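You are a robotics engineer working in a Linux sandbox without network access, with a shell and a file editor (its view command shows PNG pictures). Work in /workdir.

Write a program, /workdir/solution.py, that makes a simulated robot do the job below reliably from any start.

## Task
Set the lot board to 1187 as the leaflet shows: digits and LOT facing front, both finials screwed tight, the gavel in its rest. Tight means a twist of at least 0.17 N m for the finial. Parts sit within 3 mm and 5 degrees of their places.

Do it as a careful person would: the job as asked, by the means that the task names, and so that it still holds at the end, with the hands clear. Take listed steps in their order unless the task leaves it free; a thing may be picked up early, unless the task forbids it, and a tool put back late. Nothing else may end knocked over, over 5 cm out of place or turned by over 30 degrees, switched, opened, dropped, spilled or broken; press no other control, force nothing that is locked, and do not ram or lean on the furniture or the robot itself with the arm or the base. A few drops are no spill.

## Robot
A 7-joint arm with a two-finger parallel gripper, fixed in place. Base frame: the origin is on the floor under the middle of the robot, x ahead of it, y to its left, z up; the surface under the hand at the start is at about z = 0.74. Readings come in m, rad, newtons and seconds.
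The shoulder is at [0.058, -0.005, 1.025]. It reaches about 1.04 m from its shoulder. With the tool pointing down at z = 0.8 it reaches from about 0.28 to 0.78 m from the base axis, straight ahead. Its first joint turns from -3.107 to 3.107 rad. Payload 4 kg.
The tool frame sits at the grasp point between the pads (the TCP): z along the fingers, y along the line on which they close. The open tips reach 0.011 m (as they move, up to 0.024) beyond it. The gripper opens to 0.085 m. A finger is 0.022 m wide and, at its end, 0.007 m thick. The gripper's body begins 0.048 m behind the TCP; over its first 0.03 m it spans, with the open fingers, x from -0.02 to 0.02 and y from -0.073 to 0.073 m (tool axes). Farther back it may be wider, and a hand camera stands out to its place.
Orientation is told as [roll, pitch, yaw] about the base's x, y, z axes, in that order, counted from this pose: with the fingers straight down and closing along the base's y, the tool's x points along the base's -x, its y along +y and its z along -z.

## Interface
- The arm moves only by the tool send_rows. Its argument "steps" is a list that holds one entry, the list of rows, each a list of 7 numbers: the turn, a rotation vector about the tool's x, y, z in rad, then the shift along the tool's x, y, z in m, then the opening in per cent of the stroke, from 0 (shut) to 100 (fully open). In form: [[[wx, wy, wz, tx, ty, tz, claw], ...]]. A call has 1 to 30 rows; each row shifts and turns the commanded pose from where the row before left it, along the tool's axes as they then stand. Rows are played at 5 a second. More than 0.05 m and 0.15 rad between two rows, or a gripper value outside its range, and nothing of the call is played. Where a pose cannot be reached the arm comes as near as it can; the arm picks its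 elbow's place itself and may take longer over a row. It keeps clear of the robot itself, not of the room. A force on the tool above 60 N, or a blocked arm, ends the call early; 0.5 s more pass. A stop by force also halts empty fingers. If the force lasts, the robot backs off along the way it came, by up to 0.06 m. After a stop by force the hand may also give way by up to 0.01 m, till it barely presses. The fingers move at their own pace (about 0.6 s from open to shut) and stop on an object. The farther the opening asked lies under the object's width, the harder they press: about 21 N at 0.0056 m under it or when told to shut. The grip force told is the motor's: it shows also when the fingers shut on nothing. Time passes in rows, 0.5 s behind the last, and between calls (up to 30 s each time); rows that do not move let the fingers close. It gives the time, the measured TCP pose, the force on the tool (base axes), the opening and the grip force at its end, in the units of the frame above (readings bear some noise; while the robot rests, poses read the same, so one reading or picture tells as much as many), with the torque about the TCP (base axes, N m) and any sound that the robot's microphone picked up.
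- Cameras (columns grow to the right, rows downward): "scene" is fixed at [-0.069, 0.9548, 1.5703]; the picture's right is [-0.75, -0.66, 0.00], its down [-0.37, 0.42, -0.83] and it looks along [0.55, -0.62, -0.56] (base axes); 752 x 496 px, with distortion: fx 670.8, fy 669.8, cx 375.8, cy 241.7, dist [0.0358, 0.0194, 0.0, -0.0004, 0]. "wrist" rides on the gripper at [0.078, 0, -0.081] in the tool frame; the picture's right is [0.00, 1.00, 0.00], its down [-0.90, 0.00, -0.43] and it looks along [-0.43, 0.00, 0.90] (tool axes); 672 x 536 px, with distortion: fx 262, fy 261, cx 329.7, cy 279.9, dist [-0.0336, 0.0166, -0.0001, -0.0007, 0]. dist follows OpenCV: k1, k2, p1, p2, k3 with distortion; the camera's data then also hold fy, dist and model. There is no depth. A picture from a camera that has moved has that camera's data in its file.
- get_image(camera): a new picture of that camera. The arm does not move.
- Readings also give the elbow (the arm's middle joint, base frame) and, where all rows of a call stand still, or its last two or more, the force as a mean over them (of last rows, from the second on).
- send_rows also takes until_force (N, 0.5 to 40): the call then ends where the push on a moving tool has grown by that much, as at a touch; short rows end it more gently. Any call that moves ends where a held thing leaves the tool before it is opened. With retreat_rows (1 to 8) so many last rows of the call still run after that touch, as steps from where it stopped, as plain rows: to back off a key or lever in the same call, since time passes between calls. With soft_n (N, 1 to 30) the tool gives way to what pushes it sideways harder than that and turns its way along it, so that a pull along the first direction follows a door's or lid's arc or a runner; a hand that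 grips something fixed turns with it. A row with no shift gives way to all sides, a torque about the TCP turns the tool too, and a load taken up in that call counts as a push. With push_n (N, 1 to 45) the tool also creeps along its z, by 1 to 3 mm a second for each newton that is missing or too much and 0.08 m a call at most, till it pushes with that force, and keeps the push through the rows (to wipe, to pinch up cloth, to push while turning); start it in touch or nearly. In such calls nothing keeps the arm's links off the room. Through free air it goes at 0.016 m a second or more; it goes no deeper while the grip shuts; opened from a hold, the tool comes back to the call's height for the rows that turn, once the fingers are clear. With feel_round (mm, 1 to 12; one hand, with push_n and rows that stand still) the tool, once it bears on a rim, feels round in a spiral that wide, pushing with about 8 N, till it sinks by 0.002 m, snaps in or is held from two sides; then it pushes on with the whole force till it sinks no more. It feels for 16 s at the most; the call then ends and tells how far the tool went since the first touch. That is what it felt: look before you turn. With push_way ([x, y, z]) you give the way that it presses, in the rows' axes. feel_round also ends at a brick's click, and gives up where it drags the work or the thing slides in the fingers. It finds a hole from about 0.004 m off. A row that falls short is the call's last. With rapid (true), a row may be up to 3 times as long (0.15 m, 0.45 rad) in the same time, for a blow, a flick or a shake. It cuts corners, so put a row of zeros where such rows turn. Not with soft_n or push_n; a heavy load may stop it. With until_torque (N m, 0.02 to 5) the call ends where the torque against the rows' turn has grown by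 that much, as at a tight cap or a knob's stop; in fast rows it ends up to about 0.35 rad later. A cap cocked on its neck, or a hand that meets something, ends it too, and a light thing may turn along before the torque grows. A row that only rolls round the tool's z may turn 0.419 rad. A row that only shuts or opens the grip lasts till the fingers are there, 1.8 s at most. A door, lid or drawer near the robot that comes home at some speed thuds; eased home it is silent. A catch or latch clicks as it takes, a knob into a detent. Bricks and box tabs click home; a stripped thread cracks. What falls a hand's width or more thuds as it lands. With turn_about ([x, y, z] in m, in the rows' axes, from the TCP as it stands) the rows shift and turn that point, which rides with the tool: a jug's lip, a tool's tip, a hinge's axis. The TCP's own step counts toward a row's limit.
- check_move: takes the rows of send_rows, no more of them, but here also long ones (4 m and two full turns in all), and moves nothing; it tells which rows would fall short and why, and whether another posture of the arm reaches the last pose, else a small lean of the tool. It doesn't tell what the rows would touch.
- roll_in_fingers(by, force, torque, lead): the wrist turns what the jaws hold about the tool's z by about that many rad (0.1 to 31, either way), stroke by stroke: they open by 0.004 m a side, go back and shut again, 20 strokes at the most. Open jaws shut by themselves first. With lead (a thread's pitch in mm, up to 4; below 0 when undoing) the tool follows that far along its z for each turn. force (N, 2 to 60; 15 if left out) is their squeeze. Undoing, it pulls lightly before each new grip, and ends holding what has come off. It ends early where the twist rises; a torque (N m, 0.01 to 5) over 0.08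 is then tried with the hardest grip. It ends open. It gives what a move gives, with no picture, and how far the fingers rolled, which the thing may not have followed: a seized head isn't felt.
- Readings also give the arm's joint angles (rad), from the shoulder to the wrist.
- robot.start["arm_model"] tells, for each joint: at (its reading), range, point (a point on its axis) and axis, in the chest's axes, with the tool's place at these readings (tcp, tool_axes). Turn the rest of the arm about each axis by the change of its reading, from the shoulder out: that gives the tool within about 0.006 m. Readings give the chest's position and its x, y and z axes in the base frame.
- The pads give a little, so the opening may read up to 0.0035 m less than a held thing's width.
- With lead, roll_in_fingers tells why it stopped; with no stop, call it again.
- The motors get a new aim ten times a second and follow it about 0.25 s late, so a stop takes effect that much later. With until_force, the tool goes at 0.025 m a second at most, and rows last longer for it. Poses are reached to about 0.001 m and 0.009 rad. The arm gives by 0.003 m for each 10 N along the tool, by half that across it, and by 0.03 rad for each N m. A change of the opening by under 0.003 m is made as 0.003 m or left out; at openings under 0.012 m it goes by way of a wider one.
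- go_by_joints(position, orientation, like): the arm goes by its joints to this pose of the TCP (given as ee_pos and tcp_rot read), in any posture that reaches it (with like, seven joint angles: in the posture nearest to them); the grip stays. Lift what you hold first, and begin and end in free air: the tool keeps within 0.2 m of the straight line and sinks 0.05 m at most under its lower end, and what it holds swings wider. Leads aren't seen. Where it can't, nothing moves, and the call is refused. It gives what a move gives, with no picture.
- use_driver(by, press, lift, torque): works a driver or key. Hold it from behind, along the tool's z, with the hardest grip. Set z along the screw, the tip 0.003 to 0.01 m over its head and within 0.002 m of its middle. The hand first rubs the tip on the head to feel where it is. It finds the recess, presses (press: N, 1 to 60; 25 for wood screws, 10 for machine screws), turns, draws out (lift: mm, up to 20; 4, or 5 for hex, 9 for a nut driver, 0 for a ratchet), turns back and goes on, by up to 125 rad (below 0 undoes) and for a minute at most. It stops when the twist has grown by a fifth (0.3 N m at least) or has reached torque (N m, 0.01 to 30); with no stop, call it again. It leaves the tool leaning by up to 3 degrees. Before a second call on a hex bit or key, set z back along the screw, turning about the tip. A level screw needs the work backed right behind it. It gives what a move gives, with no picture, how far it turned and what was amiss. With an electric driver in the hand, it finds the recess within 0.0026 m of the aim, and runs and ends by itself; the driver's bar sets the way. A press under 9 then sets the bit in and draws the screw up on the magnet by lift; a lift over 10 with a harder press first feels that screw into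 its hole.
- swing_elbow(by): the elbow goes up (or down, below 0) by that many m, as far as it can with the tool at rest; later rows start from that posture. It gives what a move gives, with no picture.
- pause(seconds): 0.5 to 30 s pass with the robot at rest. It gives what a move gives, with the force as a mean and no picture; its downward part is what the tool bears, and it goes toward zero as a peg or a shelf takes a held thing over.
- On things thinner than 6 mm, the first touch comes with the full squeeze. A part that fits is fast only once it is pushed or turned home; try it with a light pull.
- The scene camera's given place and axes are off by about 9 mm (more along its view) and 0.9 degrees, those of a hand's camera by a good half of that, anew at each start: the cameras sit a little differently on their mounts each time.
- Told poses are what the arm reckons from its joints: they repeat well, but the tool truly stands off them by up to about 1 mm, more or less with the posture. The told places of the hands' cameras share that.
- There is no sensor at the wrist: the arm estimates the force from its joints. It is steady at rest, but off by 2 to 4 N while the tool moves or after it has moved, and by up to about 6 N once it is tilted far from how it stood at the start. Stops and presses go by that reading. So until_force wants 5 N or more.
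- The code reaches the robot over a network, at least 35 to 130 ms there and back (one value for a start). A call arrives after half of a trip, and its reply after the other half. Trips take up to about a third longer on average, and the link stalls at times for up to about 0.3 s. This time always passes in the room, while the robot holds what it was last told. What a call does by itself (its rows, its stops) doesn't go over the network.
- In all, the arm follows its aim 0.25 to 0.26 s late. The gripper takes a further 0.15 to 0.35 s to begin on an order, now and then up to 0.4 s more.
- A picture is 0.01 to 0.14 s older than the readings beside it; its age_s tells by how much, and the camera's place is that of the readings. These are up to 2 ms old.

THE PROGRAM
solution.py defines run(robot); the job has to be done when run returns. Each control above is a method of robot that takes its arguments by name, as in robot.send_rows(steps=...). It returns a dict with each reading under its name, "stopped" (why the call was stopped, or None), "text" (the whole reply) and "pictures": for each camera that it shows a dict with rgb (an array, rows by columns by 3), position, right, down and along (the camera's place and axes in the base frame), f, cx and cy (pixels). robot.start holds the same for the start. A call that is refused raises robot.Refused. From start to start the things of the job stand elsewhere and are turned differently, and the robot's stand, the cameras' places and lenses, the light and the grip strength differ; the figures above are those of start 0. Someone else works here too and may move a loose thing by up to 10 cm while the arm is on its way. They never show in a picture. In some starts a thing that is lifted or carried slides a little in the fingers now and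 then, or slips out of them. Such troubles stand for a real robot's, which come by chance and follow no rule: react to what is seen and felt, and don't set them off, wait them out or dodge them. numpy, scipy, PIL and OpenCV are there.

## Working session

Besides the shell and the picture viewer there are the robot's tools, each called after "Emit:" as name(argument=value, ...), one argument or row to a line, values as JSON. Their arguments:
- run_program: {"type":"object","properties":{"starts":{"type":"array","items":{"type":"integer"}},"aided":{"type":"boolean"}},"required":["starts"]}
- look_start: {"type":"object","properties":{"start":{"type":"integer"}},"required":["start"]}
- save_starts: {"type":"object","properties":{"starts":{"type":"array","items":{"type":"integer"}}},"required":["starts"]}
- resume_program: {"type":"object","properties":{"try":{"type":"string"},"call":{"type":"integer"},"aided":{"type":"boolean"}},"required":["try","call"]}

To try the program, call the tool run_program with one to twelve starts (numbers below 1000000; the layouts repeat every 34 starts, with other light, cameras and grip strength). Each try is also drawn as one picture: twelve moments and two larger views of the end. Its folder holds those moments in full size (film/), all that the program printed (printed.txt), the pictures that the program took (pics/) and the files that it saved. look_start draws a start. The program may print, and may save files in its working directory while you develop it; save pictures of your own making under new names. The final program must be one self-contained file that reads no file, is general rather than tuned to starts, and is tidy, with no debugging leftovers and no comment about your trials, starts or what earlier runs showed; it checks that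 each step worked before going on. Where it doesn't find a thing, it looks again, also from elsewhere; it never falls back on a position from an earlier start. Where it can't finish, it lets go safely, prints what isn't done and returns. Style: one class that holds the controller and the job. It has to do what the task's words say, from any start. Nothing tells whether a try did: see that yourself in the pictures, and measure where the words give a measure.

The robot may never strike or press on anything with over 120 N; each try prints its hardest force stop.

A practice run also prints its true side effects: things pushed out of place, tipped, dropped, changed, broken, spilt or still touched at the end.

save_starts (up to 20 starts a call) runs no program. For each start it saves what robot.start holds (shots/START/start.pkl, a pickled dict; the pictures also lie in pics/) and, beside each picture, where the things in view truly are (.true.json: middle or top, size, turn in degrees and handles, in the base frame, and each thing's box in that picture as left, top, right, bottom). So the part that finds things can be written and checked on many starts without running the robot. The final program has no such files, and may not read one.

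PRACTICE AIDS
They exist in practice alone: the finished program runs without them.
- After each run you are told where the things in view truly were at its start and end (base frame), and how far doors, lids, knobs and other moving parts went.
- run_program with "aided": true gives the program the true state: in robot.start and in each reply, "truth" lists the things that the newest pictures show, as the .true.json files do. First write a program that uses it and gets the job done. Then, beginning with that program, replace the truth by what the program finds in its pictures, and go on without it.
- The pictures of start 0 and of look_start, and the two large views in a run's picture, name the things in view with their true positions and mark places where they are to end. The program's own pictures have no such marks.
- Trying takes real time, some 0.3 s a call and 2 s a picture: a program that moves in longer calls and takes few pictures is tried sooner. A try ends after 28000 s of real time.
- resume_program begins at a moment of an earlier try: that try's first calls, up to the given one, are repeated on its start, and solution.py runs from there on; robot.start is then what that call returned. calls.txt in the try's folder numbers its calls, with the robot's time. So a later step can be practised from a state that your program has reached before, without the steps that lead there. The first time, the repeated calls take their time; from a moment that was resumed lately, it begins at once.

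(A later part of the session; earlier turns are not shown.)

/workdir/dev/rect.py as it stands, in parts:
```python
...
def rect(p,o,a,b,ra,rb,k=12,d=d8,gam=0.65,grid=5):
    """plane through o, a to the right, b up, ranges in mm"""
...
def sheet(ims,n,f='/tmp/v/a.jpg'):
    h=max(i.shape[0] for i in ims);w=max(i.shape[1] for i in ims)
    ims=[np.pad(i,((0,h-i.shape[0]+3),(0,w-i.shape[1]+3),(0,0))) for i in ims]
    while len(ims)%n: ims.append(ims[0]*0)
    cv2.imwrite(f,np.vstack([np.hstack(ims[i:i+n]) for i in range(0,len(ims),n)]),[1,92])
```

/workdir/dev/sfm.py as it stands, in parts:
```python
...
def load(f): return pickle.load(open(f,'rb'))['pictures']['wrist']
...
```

```bash
cd /workdir/runs; for s in 3 6 14 20 24 27 32 33; do echo "== $s"; grep -h 'MOVED\|HELD\|insert\|heard\|not seen' 007_start$s/printed.txt | grep -v 'HELD g[def]' | sed -E 's/ +/ /g; s/number //; s/ tile//; s/go insert .*err (\[[^]]*\]) \[[^]]*\] F (\[[^]]*\]).* w [0-9.]+(.{0,18}).*/INS \1 \2 \3/; s/\[0\.[0-9]+, -?0\.[0-9]+, 0\.[0-9]+\] (0\.0[0-9]*)$/\1/; s/ HELD//; s/header rail//; s/finial//' | cut -c1-110 | paste -sd';' ; done
```

```text
== 3
 t0c one [-0. -0. 32.] -85.0 0 0.01; t0d one [ 0. 0. 32.] -90.0 0 0.01;INS [0.1 0.5 0.1] [-0.8, 0.3, 0.6]  ; t0e one [ 0. -0. 32.] -90.0 0 0.01; t1c one [-2. 0. 32.] -57.0 0 0.01; t1d one [-2. -1. 32.] -90.0 0 0.01;INS [-0. 1.5 0.7] [0.3, 2.3, 2.2]  ; t1e one [-2. -0. 32.] -90.0 0 0.01; t2c eight [-1. 0. 32.] -57.0 0 0.01; t2d eight [-1. -0. 32.] -90.0 0 0.01;INS [0.5 1.3 0.9] [0.0, 0.1, 0.3]  ; t2e eight [-1. -1. 32.] -90.0 0 0.01; t3c seven [-1. 0. 32.] -85.0 0 0.01; t3d seven [-1. 1. 31.] -90.0 0 0.01;INS [0.2 0.9 1.4] [-0.6, 0.1, 1.0]  ; t3e seven [-1. -0. 32.] -90.0 0 0.01; rc  [-31. 1. 21.] -87.0 0 0.026; rd  [-31. -0. 22.] -90.0 0 0.026;INS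 [-0.4 1.2 2.4] [0.7, 2.0, -1.7]  ; re  [-31. -1. 21.] -90.0 1 0.026; fc  [ 2. -0. 8.] -72.0 0 0.0232; fd  [ 3. -1. 8.] -72.0 0 0.0232;INS [0.4 0.6 0.7] [-0.2, 0.3, 0.0]  ; fe  [ 2. -0. 9.] -72.0 0 0.0232;grip 0.04 0.0404 0.1 [0.5705, -0.0214, 0.8959] [-0.3, -0.1, 0.8] heard: thud; ff  [-35. 67. 212.] 132.0 108 0.0404; gc gavel [-50. 0. 21.] -79.0 2 0.0128
== 6
 t0c one [ 0. -0. 31.] -122.0 0 0.01; t0d one [-0. -0. 32.] -90.0 0 0.01;INS [-0.5 -0.3 -0.6] [0.7, 0.9, -0.8]  ; t0e one [ 0. -1. 31.] -90.0 0 0.01; t1c one [ 0. -0. 31.] -96.0 0 0.01; t1d one [ 0. 0. 31.] -90.0 0 0.01;INS [-0.6 -0.2 -0.1] [2.2, 0.6, 1.4]  ; t1e one [ 0. 1. 31.] -90.0 0 0.01; t2c eight [-0. 0. 31.] -96.0 0 0.01; t2d eight [-0. -0. 30.] -90.0 0 0.01;INS [-0.5 0.3 0.2] [1.8, 1.8, 0.5]  ; t2e eight [-0. -1. 30.] -90.0 0 0.01; t3c seven [-0. 1. 30.] -122.0 0 0.01; t3d seven [-1. -0. 31.] -90.0 0 0.01;INS [-0.3 0.2 -1. ] [0.4, 1.1, -0.7]  ; t3e seven [-0. -1. 31.] -90.0 0 0.01; MOVED  [0.579, -0.256, 0.755] 93.0 [0.6, -0.28, 0.755] 94.0 0; rc  [-89. 23. 187.] 91.0 90 0.0; rd  [-444. 35. 165.] 91.0 90 0.0;INS [ 1.5 0.3 -0.9] [0.5, 0.7, -0.2]  ; re  [-444. 34. 118.] 91.0 90 0.0; fc  [ 0. -1. 102.] -76.0 0 0.0; fd  [-116. 112. 158.] 157.0 87 0.0;INS [-0.6 -0.1 5. ] [0.3, 1.2, 0.4]  stopped in row 16; fe  [-115. 113. 148.] 157.0 87 0.0; ff  [-115. 113. 208.] 157.0 87 0.04; gc gavel [-50. 0. 17.] -110.0 2 0.0124
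== 14
 t0c one [ 1. 0. 29.] -124.0 0 0.0099; t0d one [ 0. -1. 30.] -90.0 0 0.0099;INS [ 0.6 -0.9 -0.5] [-0.2, -0.3, 1.7]  ; t0e one [ 1. -1. 29.] -90.0 0 0.0099; t1c one [ 2. 0. 30.] -79.0 0 0.0099; t1d one [ 1. -0. 31.] -90.0 0 0.0099;INS [ 0.8 -1.3 32.9] [0.2, -0.1, 1.3]  stopped in row 8:; t1e one [ 1. 0. 30.] -90.0 0 0.0099; t2c eight [ 2. 0. 32.] -79.0 1 0.0099; t2d eight [ 2. -1. 32.] -90.0 0 0.0099;INS [ 0.4 -1.3 0.9] [-1.5, -0.1, 0.9]  ; t2e eight [ 1. -0. 31.] -90.0 0 0.0099; t3c seven [ 1. 0. 31.] -124.0 0 0.0099; t3d seven [ 1. -0. 31.] -90.0 0 0.0099;INS [ 0.5 -1. 1.4] [0.0, -0.1, 0.4]  ; t3e seven [ 1. -1. 31.] -90.0 0 0.0099; rc  [-28. -0. 22.] -91.0 0 0.026; rd  [-27. -0. 22.] -90.0 0 0.026;INS [ 0.7 -2. 27.1] [-0.7, -0.4, 0.2]  stopped in row 11; re  [-28. 0. 23.] -90.0 2 0.026; fc  [ 2. -0. 12.] -102.0 0 0.0235; fd  [ 1. -0. 12.] -102.0 0 0.0235;INS [ 0.1 -1.5 3.9] [-1.0, 0.0, 1.3]  stopped in row 15; fe  [ 1. -0. 12.] -102.0 0 0.0231; ff  [ 1. 0. 73.] -102.0 0 0.0405; gc gavel [-46. -0. 17.] -59.0 6 0.0112
== 20
 t0c one [-1. 1. 32.] -124.0 0 0.0099; t0d one [-1. 0. 32.] -90.0 0 0.0099;INS [-0.3 1.3 0.8] [0.1, -1.0, -0.2]  ; t0e one [-1. 0. 32.] -90.0 0 0.0099; t1c one [-2. 1. 33.] -89.0 0 0.0099; t1d one [-2. 0. 33.] -90.0 0 0.0099;INS [-0.1 1.5 0.9] [1.0, 0.4, 0.8]  ; t1e one [-1. 0. 33.] -90.0 0 0.0099; t3c seven [-1. -0. 34.] -124.0 1 0.0099; t3d seven [-1. -0. 36.] -90.0 0 0.0099;INS [ 0.3 1. 38.3] [0.1, -0.3, 0.2]  stopped in row 7:; t3e seven [-0. -0. 36.] -90.0 0 0.0099; rc  [-30. 0. 20.] -88.0 0 0.026; rd  [-31. 0. 20.] -90.0 0 0.026;INS [0.1 1.3 1.1] [0.7, 0.8, -1.2]  ; re  [-30. 1. 20.] -90.0 0 0.026; fc  [-1. 0. 11.] -100.0 0 0.0237; fd  [-1. 0. 12.] -100.0 0 0.0237;INS [0.5 0.6 6.7] [-1.1, 0.6, 0.8]  stopped in row 14; fe  [-1. 1. 12.] -100.0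 0 0.0237; ff  [ 0. 0. 74.] -103.0 0 0.0396; gc gavel [-50. 0. 18.] -92.0 2 0.0129
== 24
 t0c one [-1. -1. 32.] -74.0 0 0.01; t0d one [-0. -0. 32.] -90.0 0 0.01;INS [-0.3 0.7 -0.2] [-0.7, 0.9, 1.1]  ; t0e one [-1. 0. 32.] -90.0 0 0.01; t1c one [-2. -0. 31.] -91.0 0 0.01; t1d one [-1. -1. 38.] -90.0 1 0.01;INS [-0.1 1.3 6.2] [-1.1, 0.4, 12.0]  ; t1e one [-1. 0. 38.] -90.0 1 0.01; t2c eight [-0. -0. 36.] -91.0 2 0.01; t2d eight [-1. -1. 36.] -90.0 2 0.01;INS [0.1 0.7 4.1] [-1.1, -0.7, 7.5]  ; t2e eight [-1. -0. 36.] -90.0 1 0.01; t3c seven [-1. 1. 33.] -74.0 0 0.01; t3d seven [-2. -0. 33.] -90.0 0 0.01;INS [0.6 1.5 1.1] [0.2, -1.1, 2.1]  ; t3e seven [-2. -1. 32.] -90.0 0 0.01; rc  [-31. -1. 22.] -91.0 0 0.026; rd  [-32. -1. 22.] -90.0 0 0.026;INS [ 0.8 1. 24.6] [0.2, -0.3, 0.5]  stopped in row 11; re  [-32. 0. 23.] -90.0 3 0.026; fc  [-2. 0. 11.] -115.0 0 0.0235; fd  [-2. -1. 11.] -115.0 0 0.0235;INS [0.2 2.6 2.3] [-1.3, 0.0, -0.5]  stopped in row 15; fe  [-3. -0. 10.] -115.0 0 0.0235; ff  [-2. -0. 74.] -115.0 0 0.0405; gc gavel [-53. 1. 18.] -94.0 2 0.0135
== 27
 t0c one [ 2. 1. 30.] -101.0 0 0.0099; t0d one [ 2. 1. 30.] -90.0 0 0.0099;INS [-0.3 -1.3 -0.5] [-1.7, -1.0, 0.8]  ; t0e one [ 2. 0. 29.] -90.0 0 0.0099; t1c one [ 2. 1. 30.] -81.0 0 0.0099; t1d one [ 1. 1. 30.] -90.0 0 0.0099;INS [-0.5 -0.7 0.3] [-2.6, 1.4, 0.7]  ; t1e one [ 1. 1. 30.] -90.0 0 0.0099; t3c seven [ 2. 0. 31.] -101.0 0 0.0099; t3d seven [ 2. 1. 30.] -90.0 0 0.0099;INS [-0.4 -1.1 1.8] [-2.9, 0.4, 1.3]  ; t3e seven [ 2. 1. 30.] -90.0 0 0.0099; rc  [-29. 1. 24.] -85.0 0 0.026; rd  [-30. -0. 24.] -90.0 0 0.026;INS [-0.4 -1.3 25. ] [-0.8, 0.3, 0.0]  stopped in row 11; re  [-29. 0. 25.] -90.0 4 0.026; gc gavel [-49. 1. 22.] -125.0 2 0.0121
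== 32
 t0c one [ 0. 1. 31.] -64.0 0 0.0101; t0d one [ 1. -0. 31.] -90.0 0 0.0101;INS [-0.2 -0.3 -0.1] [-0.6, 1.8, -0.8]  ; t0e one [ 1. 0. 31.] -90.0 0 0.0101; t1c one [ 0. -1. 30.] -87.0 0 0.0101; t1d one [ 0. 0. 30.] -90.0 0 0.0101;INS [ 0.1 -0.1 -0.1] [-1.1, 3.4, -0.8]  ; t1e one [-0. -0. 31.] -90.0 0 0.0101; t3c seven [ 0. 1. 30.] -64.0 0 0.0101; t3d seven [ 0. -0. 31.] -90.0 0 0.0101;INS [-0.4 -0.8 0.4] [-0.6, 1.5, 1.7]  ; t3e seven [ 1. 0. 30.] -90.0 0 0.0101; rc  [-29. 0. 22.] -90.0 0 0.026; rd  [-29. 0. 22.] -90.0 0 0.026;INS [ 0.6 -0.1 29.6] [-0.8, 0.8, -0.9]  stopped in row 10; re  [-29. 0. 22.] -90.0 0 0.026; fc  [ 1. -0. 12.] -60.0 0 0.0235; fd  [ 1. 0. 13.] -60.0 0 0.0235;INS [ 0.5 -0.1 6.9] [-0.5, 2.3, 1.5]  stopped in row 14; fe  [ 1. 0. 12.] -60.0 0 0.0235; ff  [-0. -0. 72.] -61.0 0 0.04; gc gavel [-49. 0. 19.] -114.0 2 0.0123
== 33
 t0c one [ 0. 1. 32.] -65.0 0 0.0101; t0d one [-0. -0. 32.] -90.0 0 0.0101;INS [-0.6 -0.3 0.3] [-0.9, -0.8, -0.7]  ; t0e one [ 0. 1. 31.] -90.0 0 0.0101; t1c one [ 1. 0. 32.] -88.0 0 0.0101; t1d one [ 0. 0. 33.] -90.0 0 0.0101;INS [-0.2 -0.1 1.4] [-1.1, 0.7, -0.9]  ; t1e one [ 0. 0. 32.] -90.0 0 0.0101; t3c seven [-0. 1. 32.] -65.0 0 0.0101; t3d seven [ 0. -0. 33.] -90.0 0 0.0101;INS [ 0.2 -0.1 1.8] [-1.3, -0.9, -1.4]  ; t3e seven [ 0. -0. 33.] -90.0 0 0.0101; rc  [-31. -0. 21.] -93.0 0 0.0261; rd  [-30. 0. 22.] -90.0 0 0.0261;INS [-0.3 0.3 2.2] [-1.7, 0.8, -1.5]  ; re  [-30. 0. 22.] -90.0 0 0.0261; fc  [-0. -0. 16.] -73.0 1 0.023; fd  [-1. 0. 17.] -73.0 2 0.023;INS [ 0.4 -0.2 13.6] [-1.9, -0.2, -0.8]  stopped in row 7:; fe  [-1. -0. 17.] -73.0 2 0.023;go [ 0.57 -0.022 0.96 ] -1.58 err [-0. -0.9 -0.3] [-0. -0.002 0. ] F [-1.1, 0.2, -1.0] M [-0.09, -0.28, 0.19] ; ff  [ 49. 74. 210.] -163.0 108 0.0406; gc gavel [-51. 0. 17.] -93.0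 2 0.0125
```

```bash
cd /workdir; python3 -c "
import sys; sys.path.insert(0,'dev')
from rect import *
ims=[]
for s,k,ax in((24,0,0),(24,1,0),(24,2,0),(27,1,0)):
    r=pickle.load(open(f'runs/007_start{s}/hand{k}.pkl','rb'));p=r['pictures']['scene'];rd=r['reading']
    R=Rot.from_euler('xyz',rd['tcp_rot']).as_matrix()@np.diag([-1,1,-1.])
    v=p['position']-rd['ee_pos']; print(np.linalg.norm(v),R.T@v)
    ax=0 if abs(R[:,0]@v)<abs(R[:,1]@v) else 1
    ims.append(rect(p,rd['ee_pos'],R[:,ax],-R[:,2],(-120,130),(-40,260),2,d=np.zeros(6),gam=0.5,grid=20))
sheet(ims,4)
"
```

```text
0.5128169848981212 [ 0.45350935  0.00161821 -0.2393907 ]
0.5129933527834449 [ 0.00084436 -0.45386796 -0.23909274]
0.5131823165308796 [-0.45455487  0.00188065 -0.23818569]
0.5427150633619818 [ 0.00390753 -0.32341651 -0.43580516]
```

View /tmp/v/a.jpg

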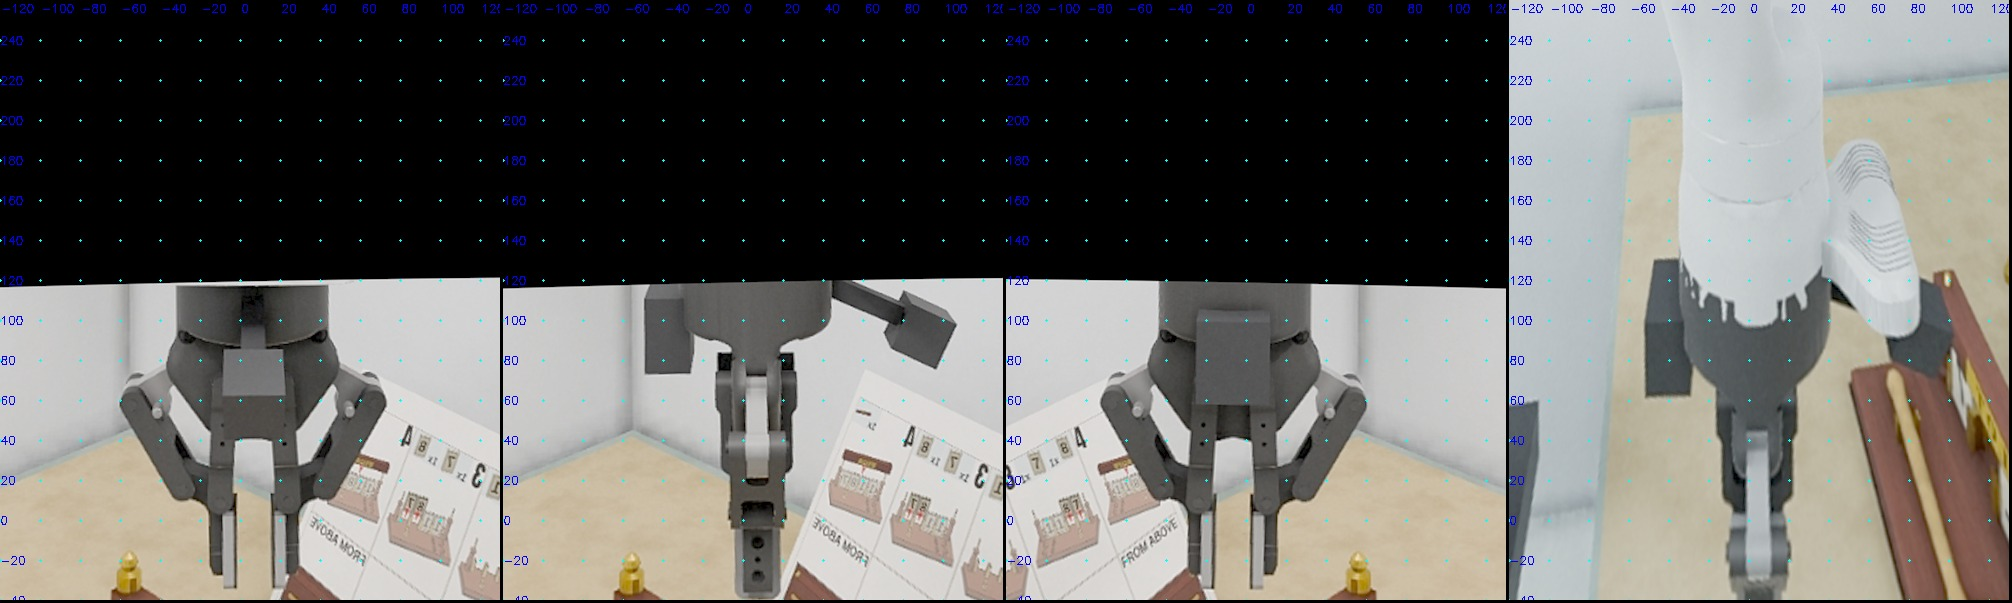

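```bash
cd /workdir; python3 -c "
import pickle,glob,os
for n in 't0a t3d t3e ra rb rc rd'.split():
    r=pickle.load(open(f'runs/007_start6/{n}.pkl','rb'));print(n,r['reading']['time'],r['reading']['ee_pos'],[(t['centre'],t['yaw'],t['tilt']) for t in r['truth'] if 'rail' in t['name']])
import cv2,numpy as np
g=lambda im:(255*(im/255.)**0.7).astype(np.uint8)
def L(s,n,c=(60,440,170,490),k=1.5): return cv2.resize(g(pickle.load(open(f'runs/007_start{s}/{n}.pkl','rb'))['pictures']['wrist']['rgb'][c[0]:c[1],c[2]:c[3],::-1]),None,fx=k,fy=k,interpolation=cv2.INTER_CUBIC)
ims=[L(24,'t1a'),L(24,'t1b'),L(24,'t1d'),L(3,'t2d'),L(3,'rd',(0,380,170,490)),L(24,'fd'),L(33,'fd'),L(6,'gd')]
cv2.imwrite('/tmp/v/a.jpg',np.vstack([np.hstack(ims[:4]),np.hstack(ims[4:])]))
"; grep -A6 MOVED runs/007_start6/printed.txt | cut -c1-200; ls -l --time-style=full-iso runs/007_start*/film.png | awk '{print $7,$9}'
```

```text
t0a 5.7 [0.4244, 0.4098, 0.9294] [([0.579, -0.256, 0.755], 93.0, 0)]
t3d 73.4 [0.5694, 0.022, 0.9093] [([0.579, -0.256, 0.755], 93.0, 0)]
t3e 78.2 [0.5697, 0.0222, 0.83] [([0.579, -0.256, 0.755], 93.0, 0)]
ra 82.7 [0.5772, -0.2255, 0.9494] [([0.579, -0.256, 0.755], 93.0, 0)]
rb 84.0 [0.5765, -0.2254, 0.8287] [([0.6, -0.28, 0.755], 94.0, 0)]
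rc 88.4 [0.5786, -0.2263, 0.9403] [([0.607, -0.314, 0.753], 91.0, 90)]
rd 92.0 [0.5712, 0.1299, 0.9167] [([0.607, -0.314, 0.753], 91.0, 90)]
   MOVED header rail [0.579, -0.256, 0.755] 93.0 [0.6, -0.28, 0.755] 94.0 0
go  [ 0.5774 -0.226   0.775 ] -1.52 err [3.1 0.6 9.3] [-0.001 -0.016 -0.002] F [0.3, 1.6, 13.6] M [0.03, -0.51, -0.02] w 0.0492  
grip 0 0.0 22.1 [0.5758, -0.2256, 0.7742] [-0.7, 1.2, -0.9] 
go  [ 0.5805 -0.2254  0.95  ] -1.52 err [-1.9 -0.9 -9.7] [0.003 0.017 0.002] F [1.0, 0.3, -0.5] M [-0.03, 0.24, -0.03] w 0.0  
   HELD rc header rail [-89.  23. 187.] 91.0 90 [0.607, -0.314, 0.753] 0.0
go  [0.57 0.13 0.95] -1.57 err [ 1.   0.8 -1.2] [-0.006  0.002  0.002] F [-0.7, 0.2, -0.4] M [0.05, -0.01, -0.08] w 0.0  
go  [0.57  0.13  0.918] -1.57 err [ 1.2 -0.1 -1.3] [-0.004  0.002  0.002] F [0.6, 1.0, -0.5] M [-0.04, 0.24, 0.01] w 0.0  
00:00:00.000000000 runs/007_start14/film.png
00:00:00.000000000 runs/007_start20/film.png
00:00:00.000000000 runs/007_start24/film.png
00:00:00.000000000 runs/007_start27/film.png
00:00:00.000000000 runs/007_start3/film.png
00:00:00.000000000 runs/007_start32/film.png
00:00:00.000000000 runs/007_start33/film.png
00:00:00.000000000 runs/007_start6/film.png
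```

View /tmp/v/a.jpg

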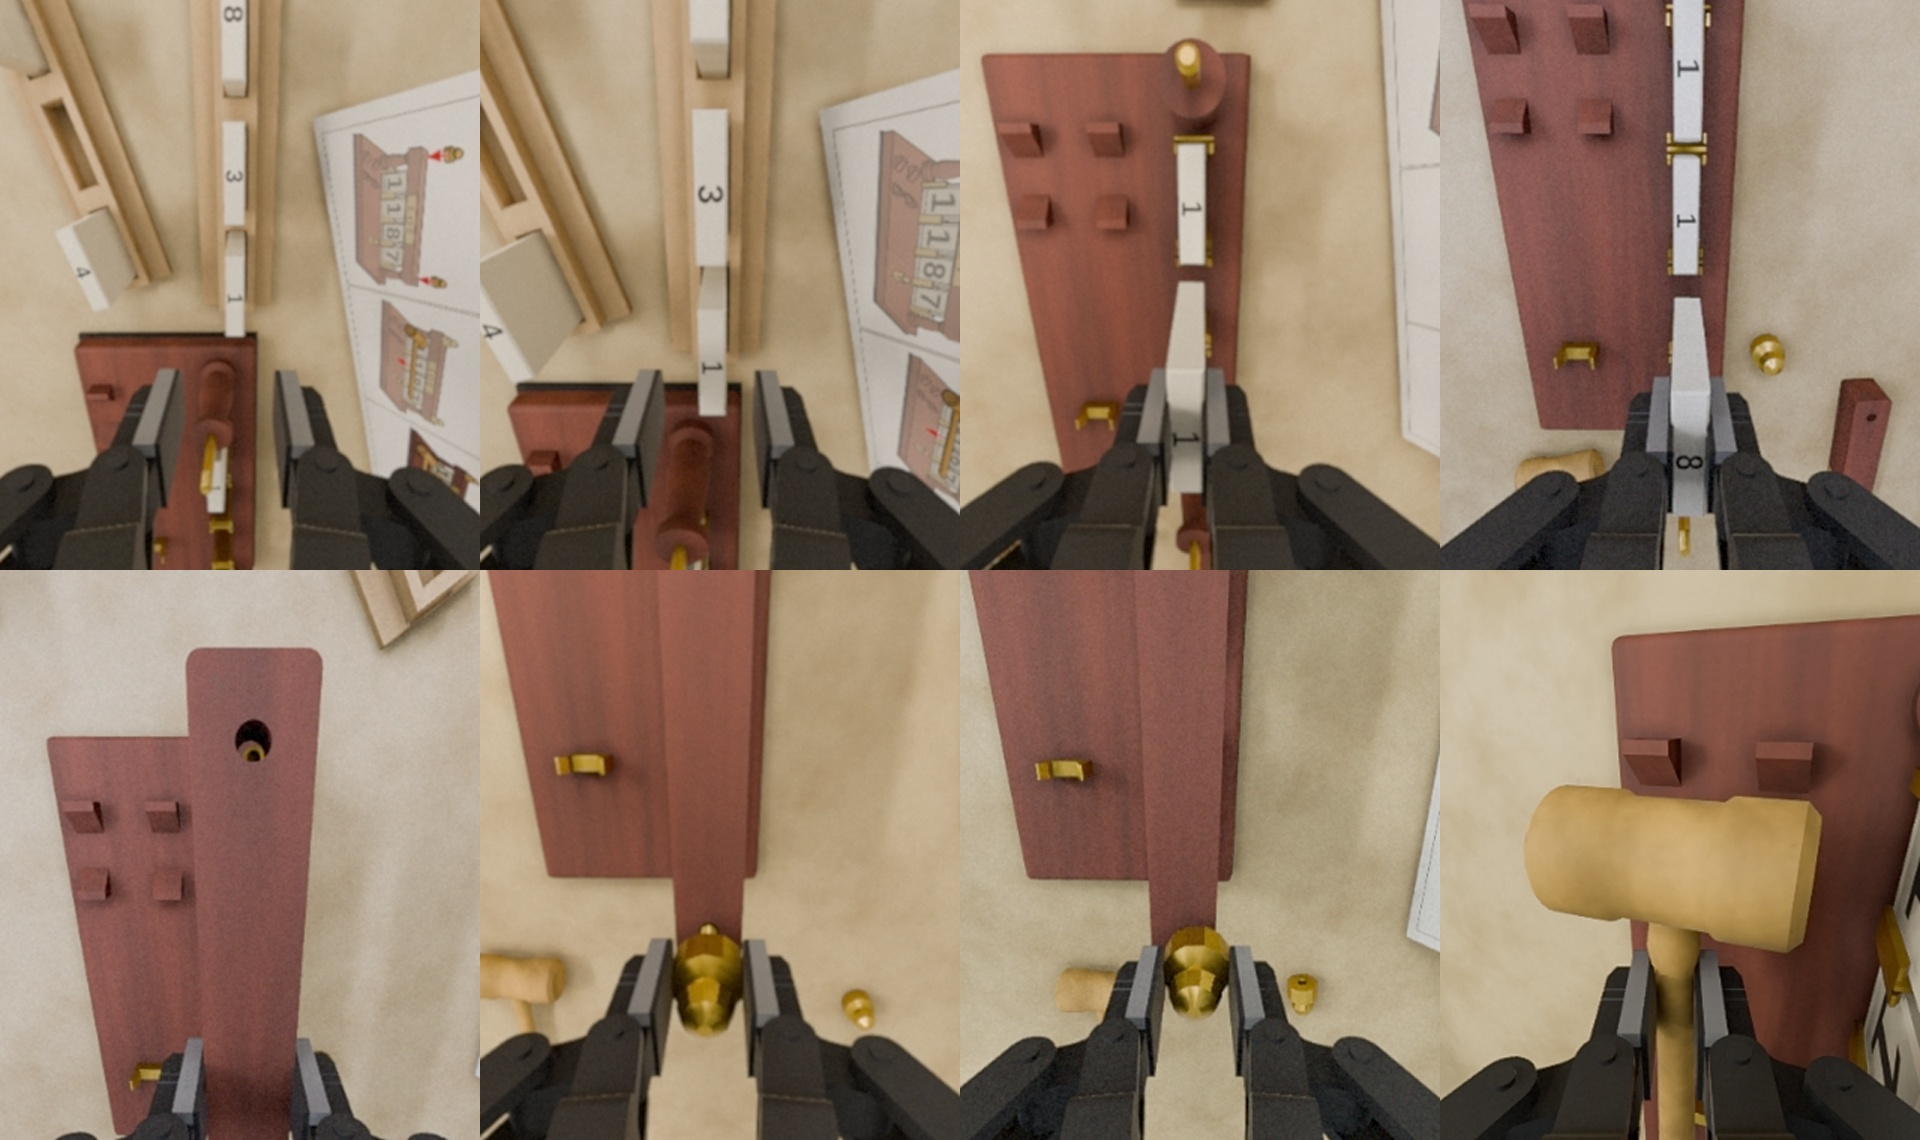

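```bash
cd /workdir; ls; ls dev runs; cat dev/base.py; cat dev/rect.py; cat dev/sfm.py | head -60; nproc; free -g; python3 -c "import cv2, scipy, numpy; print(cv2.__version__, scipy.__version__, numpy.__version__)"; python3 --version
```

```text
dev
pics
runs
shots
solution.py
start0
dev:
base.py
d8.npy
rect.py
sfm.py

runs:
002_start1
004_start8
005_start8
006_start8
007_start14
007_start20
007_start24
007_start27
007_start3
007_start32
007_start33
007_start6
import numpy as np, cv2, pickle
from scipy.spatial.transform import Rotation as Rot
R0=np.diag([-1.,1.,-1.]); PI=np.pi
def rv(v): return Rot.from_rotvec(v).as_matrix()
def att(yaw,lean=(0,0)): return rv([lean[0],lean[1],0])@rv([0,0,yaw])@R0
class Base:
    def __init__(s,robot):
        s.robot=robot; s.last=robot.start; s.claw=100.; s.n=0
        s.yaw=0 if s.last['joint angles'][6]>0 else -2*PI
        s.sync(); s.truth=robot.start.get('truth')
    def pose(s):
        return np.array(s.last['ee_pos'],float), Rot.from_euler('xyz',s.last['tcp_rot']).as_matrix()@R0
    def sync(s):
        s.p,R=s.pose(); z=-R[:,2]; ax=np.cross([0,0,1],z); n=np.linalg.norm(ax)
        s.lean=(ax/n*np.arctan2(n,z[2]) if n>1e-9 else ax)[:2]
        Q=rv([*s.lean,0]).T@R@R0; y=np.arctan2(Q[1,0],Q[0,0]); s.yaw+= (y-s.yaw+PI)%(2*PI)-PI
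    def go(s,p,yaw=None,lean=None,step=0.04,turn=0.14,tag='',**k):
        yaw=s.yaw if yaw is None else yaw; lean=s.lean if lean is None else np.array(lean,float); p=np.array(p,float)
        n=max(1,int(np.ceil(max(np.linalg.norm(p-s.p)/step,(abs(yaw-s.yaw)+np.linalg.norm(lean-s.lean))/turn))))
        W=[(s.p+(p-s.p)*t,s.yaw+(yaw-s.yaw)*t,s.lean+(lean-s.lean)*t) for t in np.linspace(0,1,n+1)]
        rows=[]
        for a,b in zip(W,W[1:]):
            Ra,Rb=att(*a[1:]),att(*b[1:]); rows.append([float(v) for v in (*Rot.from_matrix(Ra.T@Rb).as_rotvec(),*(Ra.T@(b[0]-a[0])),s.claw)])
        for i in range(0,n,30):
            s.last=s.robot.send_rows(steps=[rows[i:i+30]],**k); s.p,s.yaw,s.lean=W[min(i+30,n)]
            if s.last['stopped']: break
        q,R=s.pose(); e=(q-p)*1000; er=Rot.from_matrix(R@att(yaw,lean).T).as_rotvec()
        print('go',tag,p.round(4),round(yaw,2),'err',e.round(1),er.round(3),'F',s.last['ft_force'],'M',s.last['moment'],'w',s.last['gripper_width'],(s.last['stopped'] or '')[:40],s.extra()[:150])
        if s.last['stopped'] and 'line' in s.last['stopped']:
            a=W[0][0]; d=(p-a)/np.linalg.norm(p-a); s.p=a+d*((q-a)@d)
        elif s.last['stopped'] or np.linalg.norm(e)>8 or np.linalg.norm(er)>0.05: s.sync()
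        return not s.last['stopped']
    def extra(s):
        known=('time','ee_pos','tcp_rot','ft_force','moment','gripper_width','finger_force','joint','elbow','chest','truth','stopped in','mean f')
        return ' | '.join(l for l in s.last['text'].split('\n') if not l.startswith(known))
    def grip(s,w):
        s.claw=float(w/0.085*100); s.last=s.robot.send_rows(steps=[[[0,0,0,0,0,0,s.claw]]])
        print('grip',w,s.last['gripper_width'],s.last['finger_force'],s.last['ee_pos'],s.last['ft_force'],s.extra())
    def pic(s,name,show=()):
        r=s.robot.get_image(camera='wrist'); r['reading']={k:v for k,v in s.last.items() if k!='pictures'}
        pickle.dump(r,open(f'{name}.pkl','wb')); s.truth=r.get('truth')
        for t in s.truth or []:
            if any(k in t['name'] for k in show): print('   ',name,t['name'],t['centre'],t['yaw'],t['tilt'])
        return r
    def find(s,name): return [t for t in s.truth if name in t['name']]
    def up(s,z): s.go([s.p[0],s.p[1],z])
    def view(s,target,dist,yaw=0,pitch=0,pix=0.35):
        lean=pitch*np.array([-np.sin(yaw),np.cos(yaw)])
        R=att(yaw,lean)
        al=R@np.array([-0.43,0,0.903]); dn=R@np.array([-0.903,0,-0.43])
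        d=al-pix*dn; d/=np.linalg.norm(d)
        c=np.array(target)-dist*d
        return c-R@np.array([0.078,0,-0.081]),yaw,lean
import sys; sys.path.insert(0,'dev')
from sfm import *
d8=np.load('dev/d8.npy')
def proj(p,X,d=d8):
    c,R=campose(p,d); Y=(X-c)@R
    x=Y[...,0]/Y[...,2];y=Y[...,1]/Y[...,2];k1,k2,p1,p2,_=p['dist'];r=x*x+y*y;g=1+k1*r+k2*r*r
    return np.stack([p['f']*(x*g+2*p1*x*y+p2*(r+2*x*x))+p['cx'],p['fy']*(y*g+p1*(r+2*y*y)+2*p2*x*y)+p['cy']],-1)
def rect(p,o,a,b,ra,rb,k=12,d=d8,gam=0.65,grid=5):
    """plane through o, a to the right, b up, ranges in mm"""
    A=np.arange(ra[0],ra[1],1/k);B=np.arange(rb[1],rb[0],-1/k)
    X=np.array(o)+A[None,:,None]*np.array(a)/1000+B[:,None,None]*np.array(b)/1000
    uv=proj(p,X,d).astype(np.float32)
    im=cv2.remap(p['rgb'][...,::-1].copy(),uv[...,0],uv[...,1],cv2.INTER_CUBIC)
    im=(255*(im/255.)**gam).astype(np.uint8)
    for t in range(int(np.ceil(ra[0]/grid))*grid,ra[1],grid):
        x=int((t-ra[0])*k); cv2.putText(im,str(t),(x+1,12),0,0.38,(255,0,0),1)
        for u in range(int(np.ceil(rb[0]/grid))*grid,rb[1],grid):
            y=int((rb[1]-u)*k); cv2.circle(im,(x,y),1,(255,255,0),-1)
    for u in range(int(np.ceil(rb[0]/grid))*grid,rb[1],grid): cv2.putText(im,str(u),(0,int((rb[1]-u)*k)+4),0,0.38,(255,0,0),1)
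    return im
W=lambda i:load(f'runs/005_start8/w{i}.pkl')
V=lambda i:load(f'runs/004_start8/v{i}.pkl')
def sheet(ims,n,f='/tmp/v/a.jpg'):
    h=max(i.shape[0] for i in ims);w=max(i.shape[1] for i in ims)
    ims=[np.pad(i,((0,h-i.shape[0]+3),(0,w-i.shape[1]+3),(0,0))) for i in ims]
    while len(ims)%n: ims.append(ims[0]*0)
    cv2.imwrite(f,np.vstack([np.hstack(ims[i:i+n]) for i in range(0,len(ims),n)]),[1,92])
import pickle,glob,cv2,numpy as np,sys
from scipy.optimize import least_squares
from scipy.spatial.transform import Rotation as Rot
def load(f): return pickle.load(open(f,'rb'))['pictures']['wrist']
def K(p): return np.array([[p['f'],0,p['cx']],[0,p['fy'],p['cy']],[0,0,1]])
def campose(p,d):
    R=np.array([p['right'],p['down'],p['along']]).T; u,_,v=np.linalg.svd(R); R=u@v
    return p['position']+R@d[:3], R@Rot.from_rotvec(d[3:]).as_matrix()
if __name__=='__main__':
    fs=sorted(glob.glob('runs/004_start8/[lv]*.pkl')+glob.glob('runs/005_start8/w*.pkl'))
    P=[load(f) for f in fs]
    sift=cv2.SIFT_create(contrastThreshold=0.015)
    F=[]
    for p in P:
        g=cv2.cvtColor(p['rgb'],cv2.COLOR_RGB2GRAY)
        m=np.full(g.shape,255,np.uint8); m[305:]=0; m[305:430,250:410]=255
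        k,d=sift.detectAndCompute(g,m)
        uv=np.array([a.pt for a in k])-0.25
        n=cv2.undistortPoints(uv[:,None],K(p),p['dist'])[:,0]
        F.append((np.c_[n,np.ones(len(n))],d))
    M=[];bf=cv2.BFMatcher()
    for i in range(len(P)):
        for j in range(i):
            if np.linalg.norm(P[i]['position']-P[j]['position'])<0.03: continue
            mm=[(a.queryIdx,a.trainIdx) for a,b in bf.knnMatch(F[i][1],F[j][1],k=2) if a.distance<0.7*b.distance]
            if len(mm)>5: mm=np.array(mm); M.append((i,j,F[i][0][mm[:,0]],F[j][0][mm[:,1]]))
    def res(d):
        C=[campose(p,d) for p in P];o=[]
        for i,j,a,b in M:
            t=C[j][0]-C[i][0]; A=a@C[i][1].T;B=b@C[j][1].T
            e=np.cross(A,B)@t
            g1=(np.cross(B,t)@C[i][1])[:,:2]; g2=(np.cross(t,A)@C[j][1])[:,:2]
            o.append(262*e/np.sqrt((g1**2).sum(1)+(g2**2).sum(1)))
        return np.concatenate(o)
    d=np.zeros(6)
    for sc in (3,1,0.5): d=least_squares(res,d,loss='cauchy',f_scale=sc,x_scale=0.01).x; r=res(d); print(d.round(4),len(r),np.median(abs(r)))
    np.save('dev/d8.npy',d)
2
               total        used        free      shared  buff/cache   available
Mem:               3           0           3           0           0           3
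Swap:              0           0           0
4.12.0 1.16.1 2.3.5
Python 3.13.15
```

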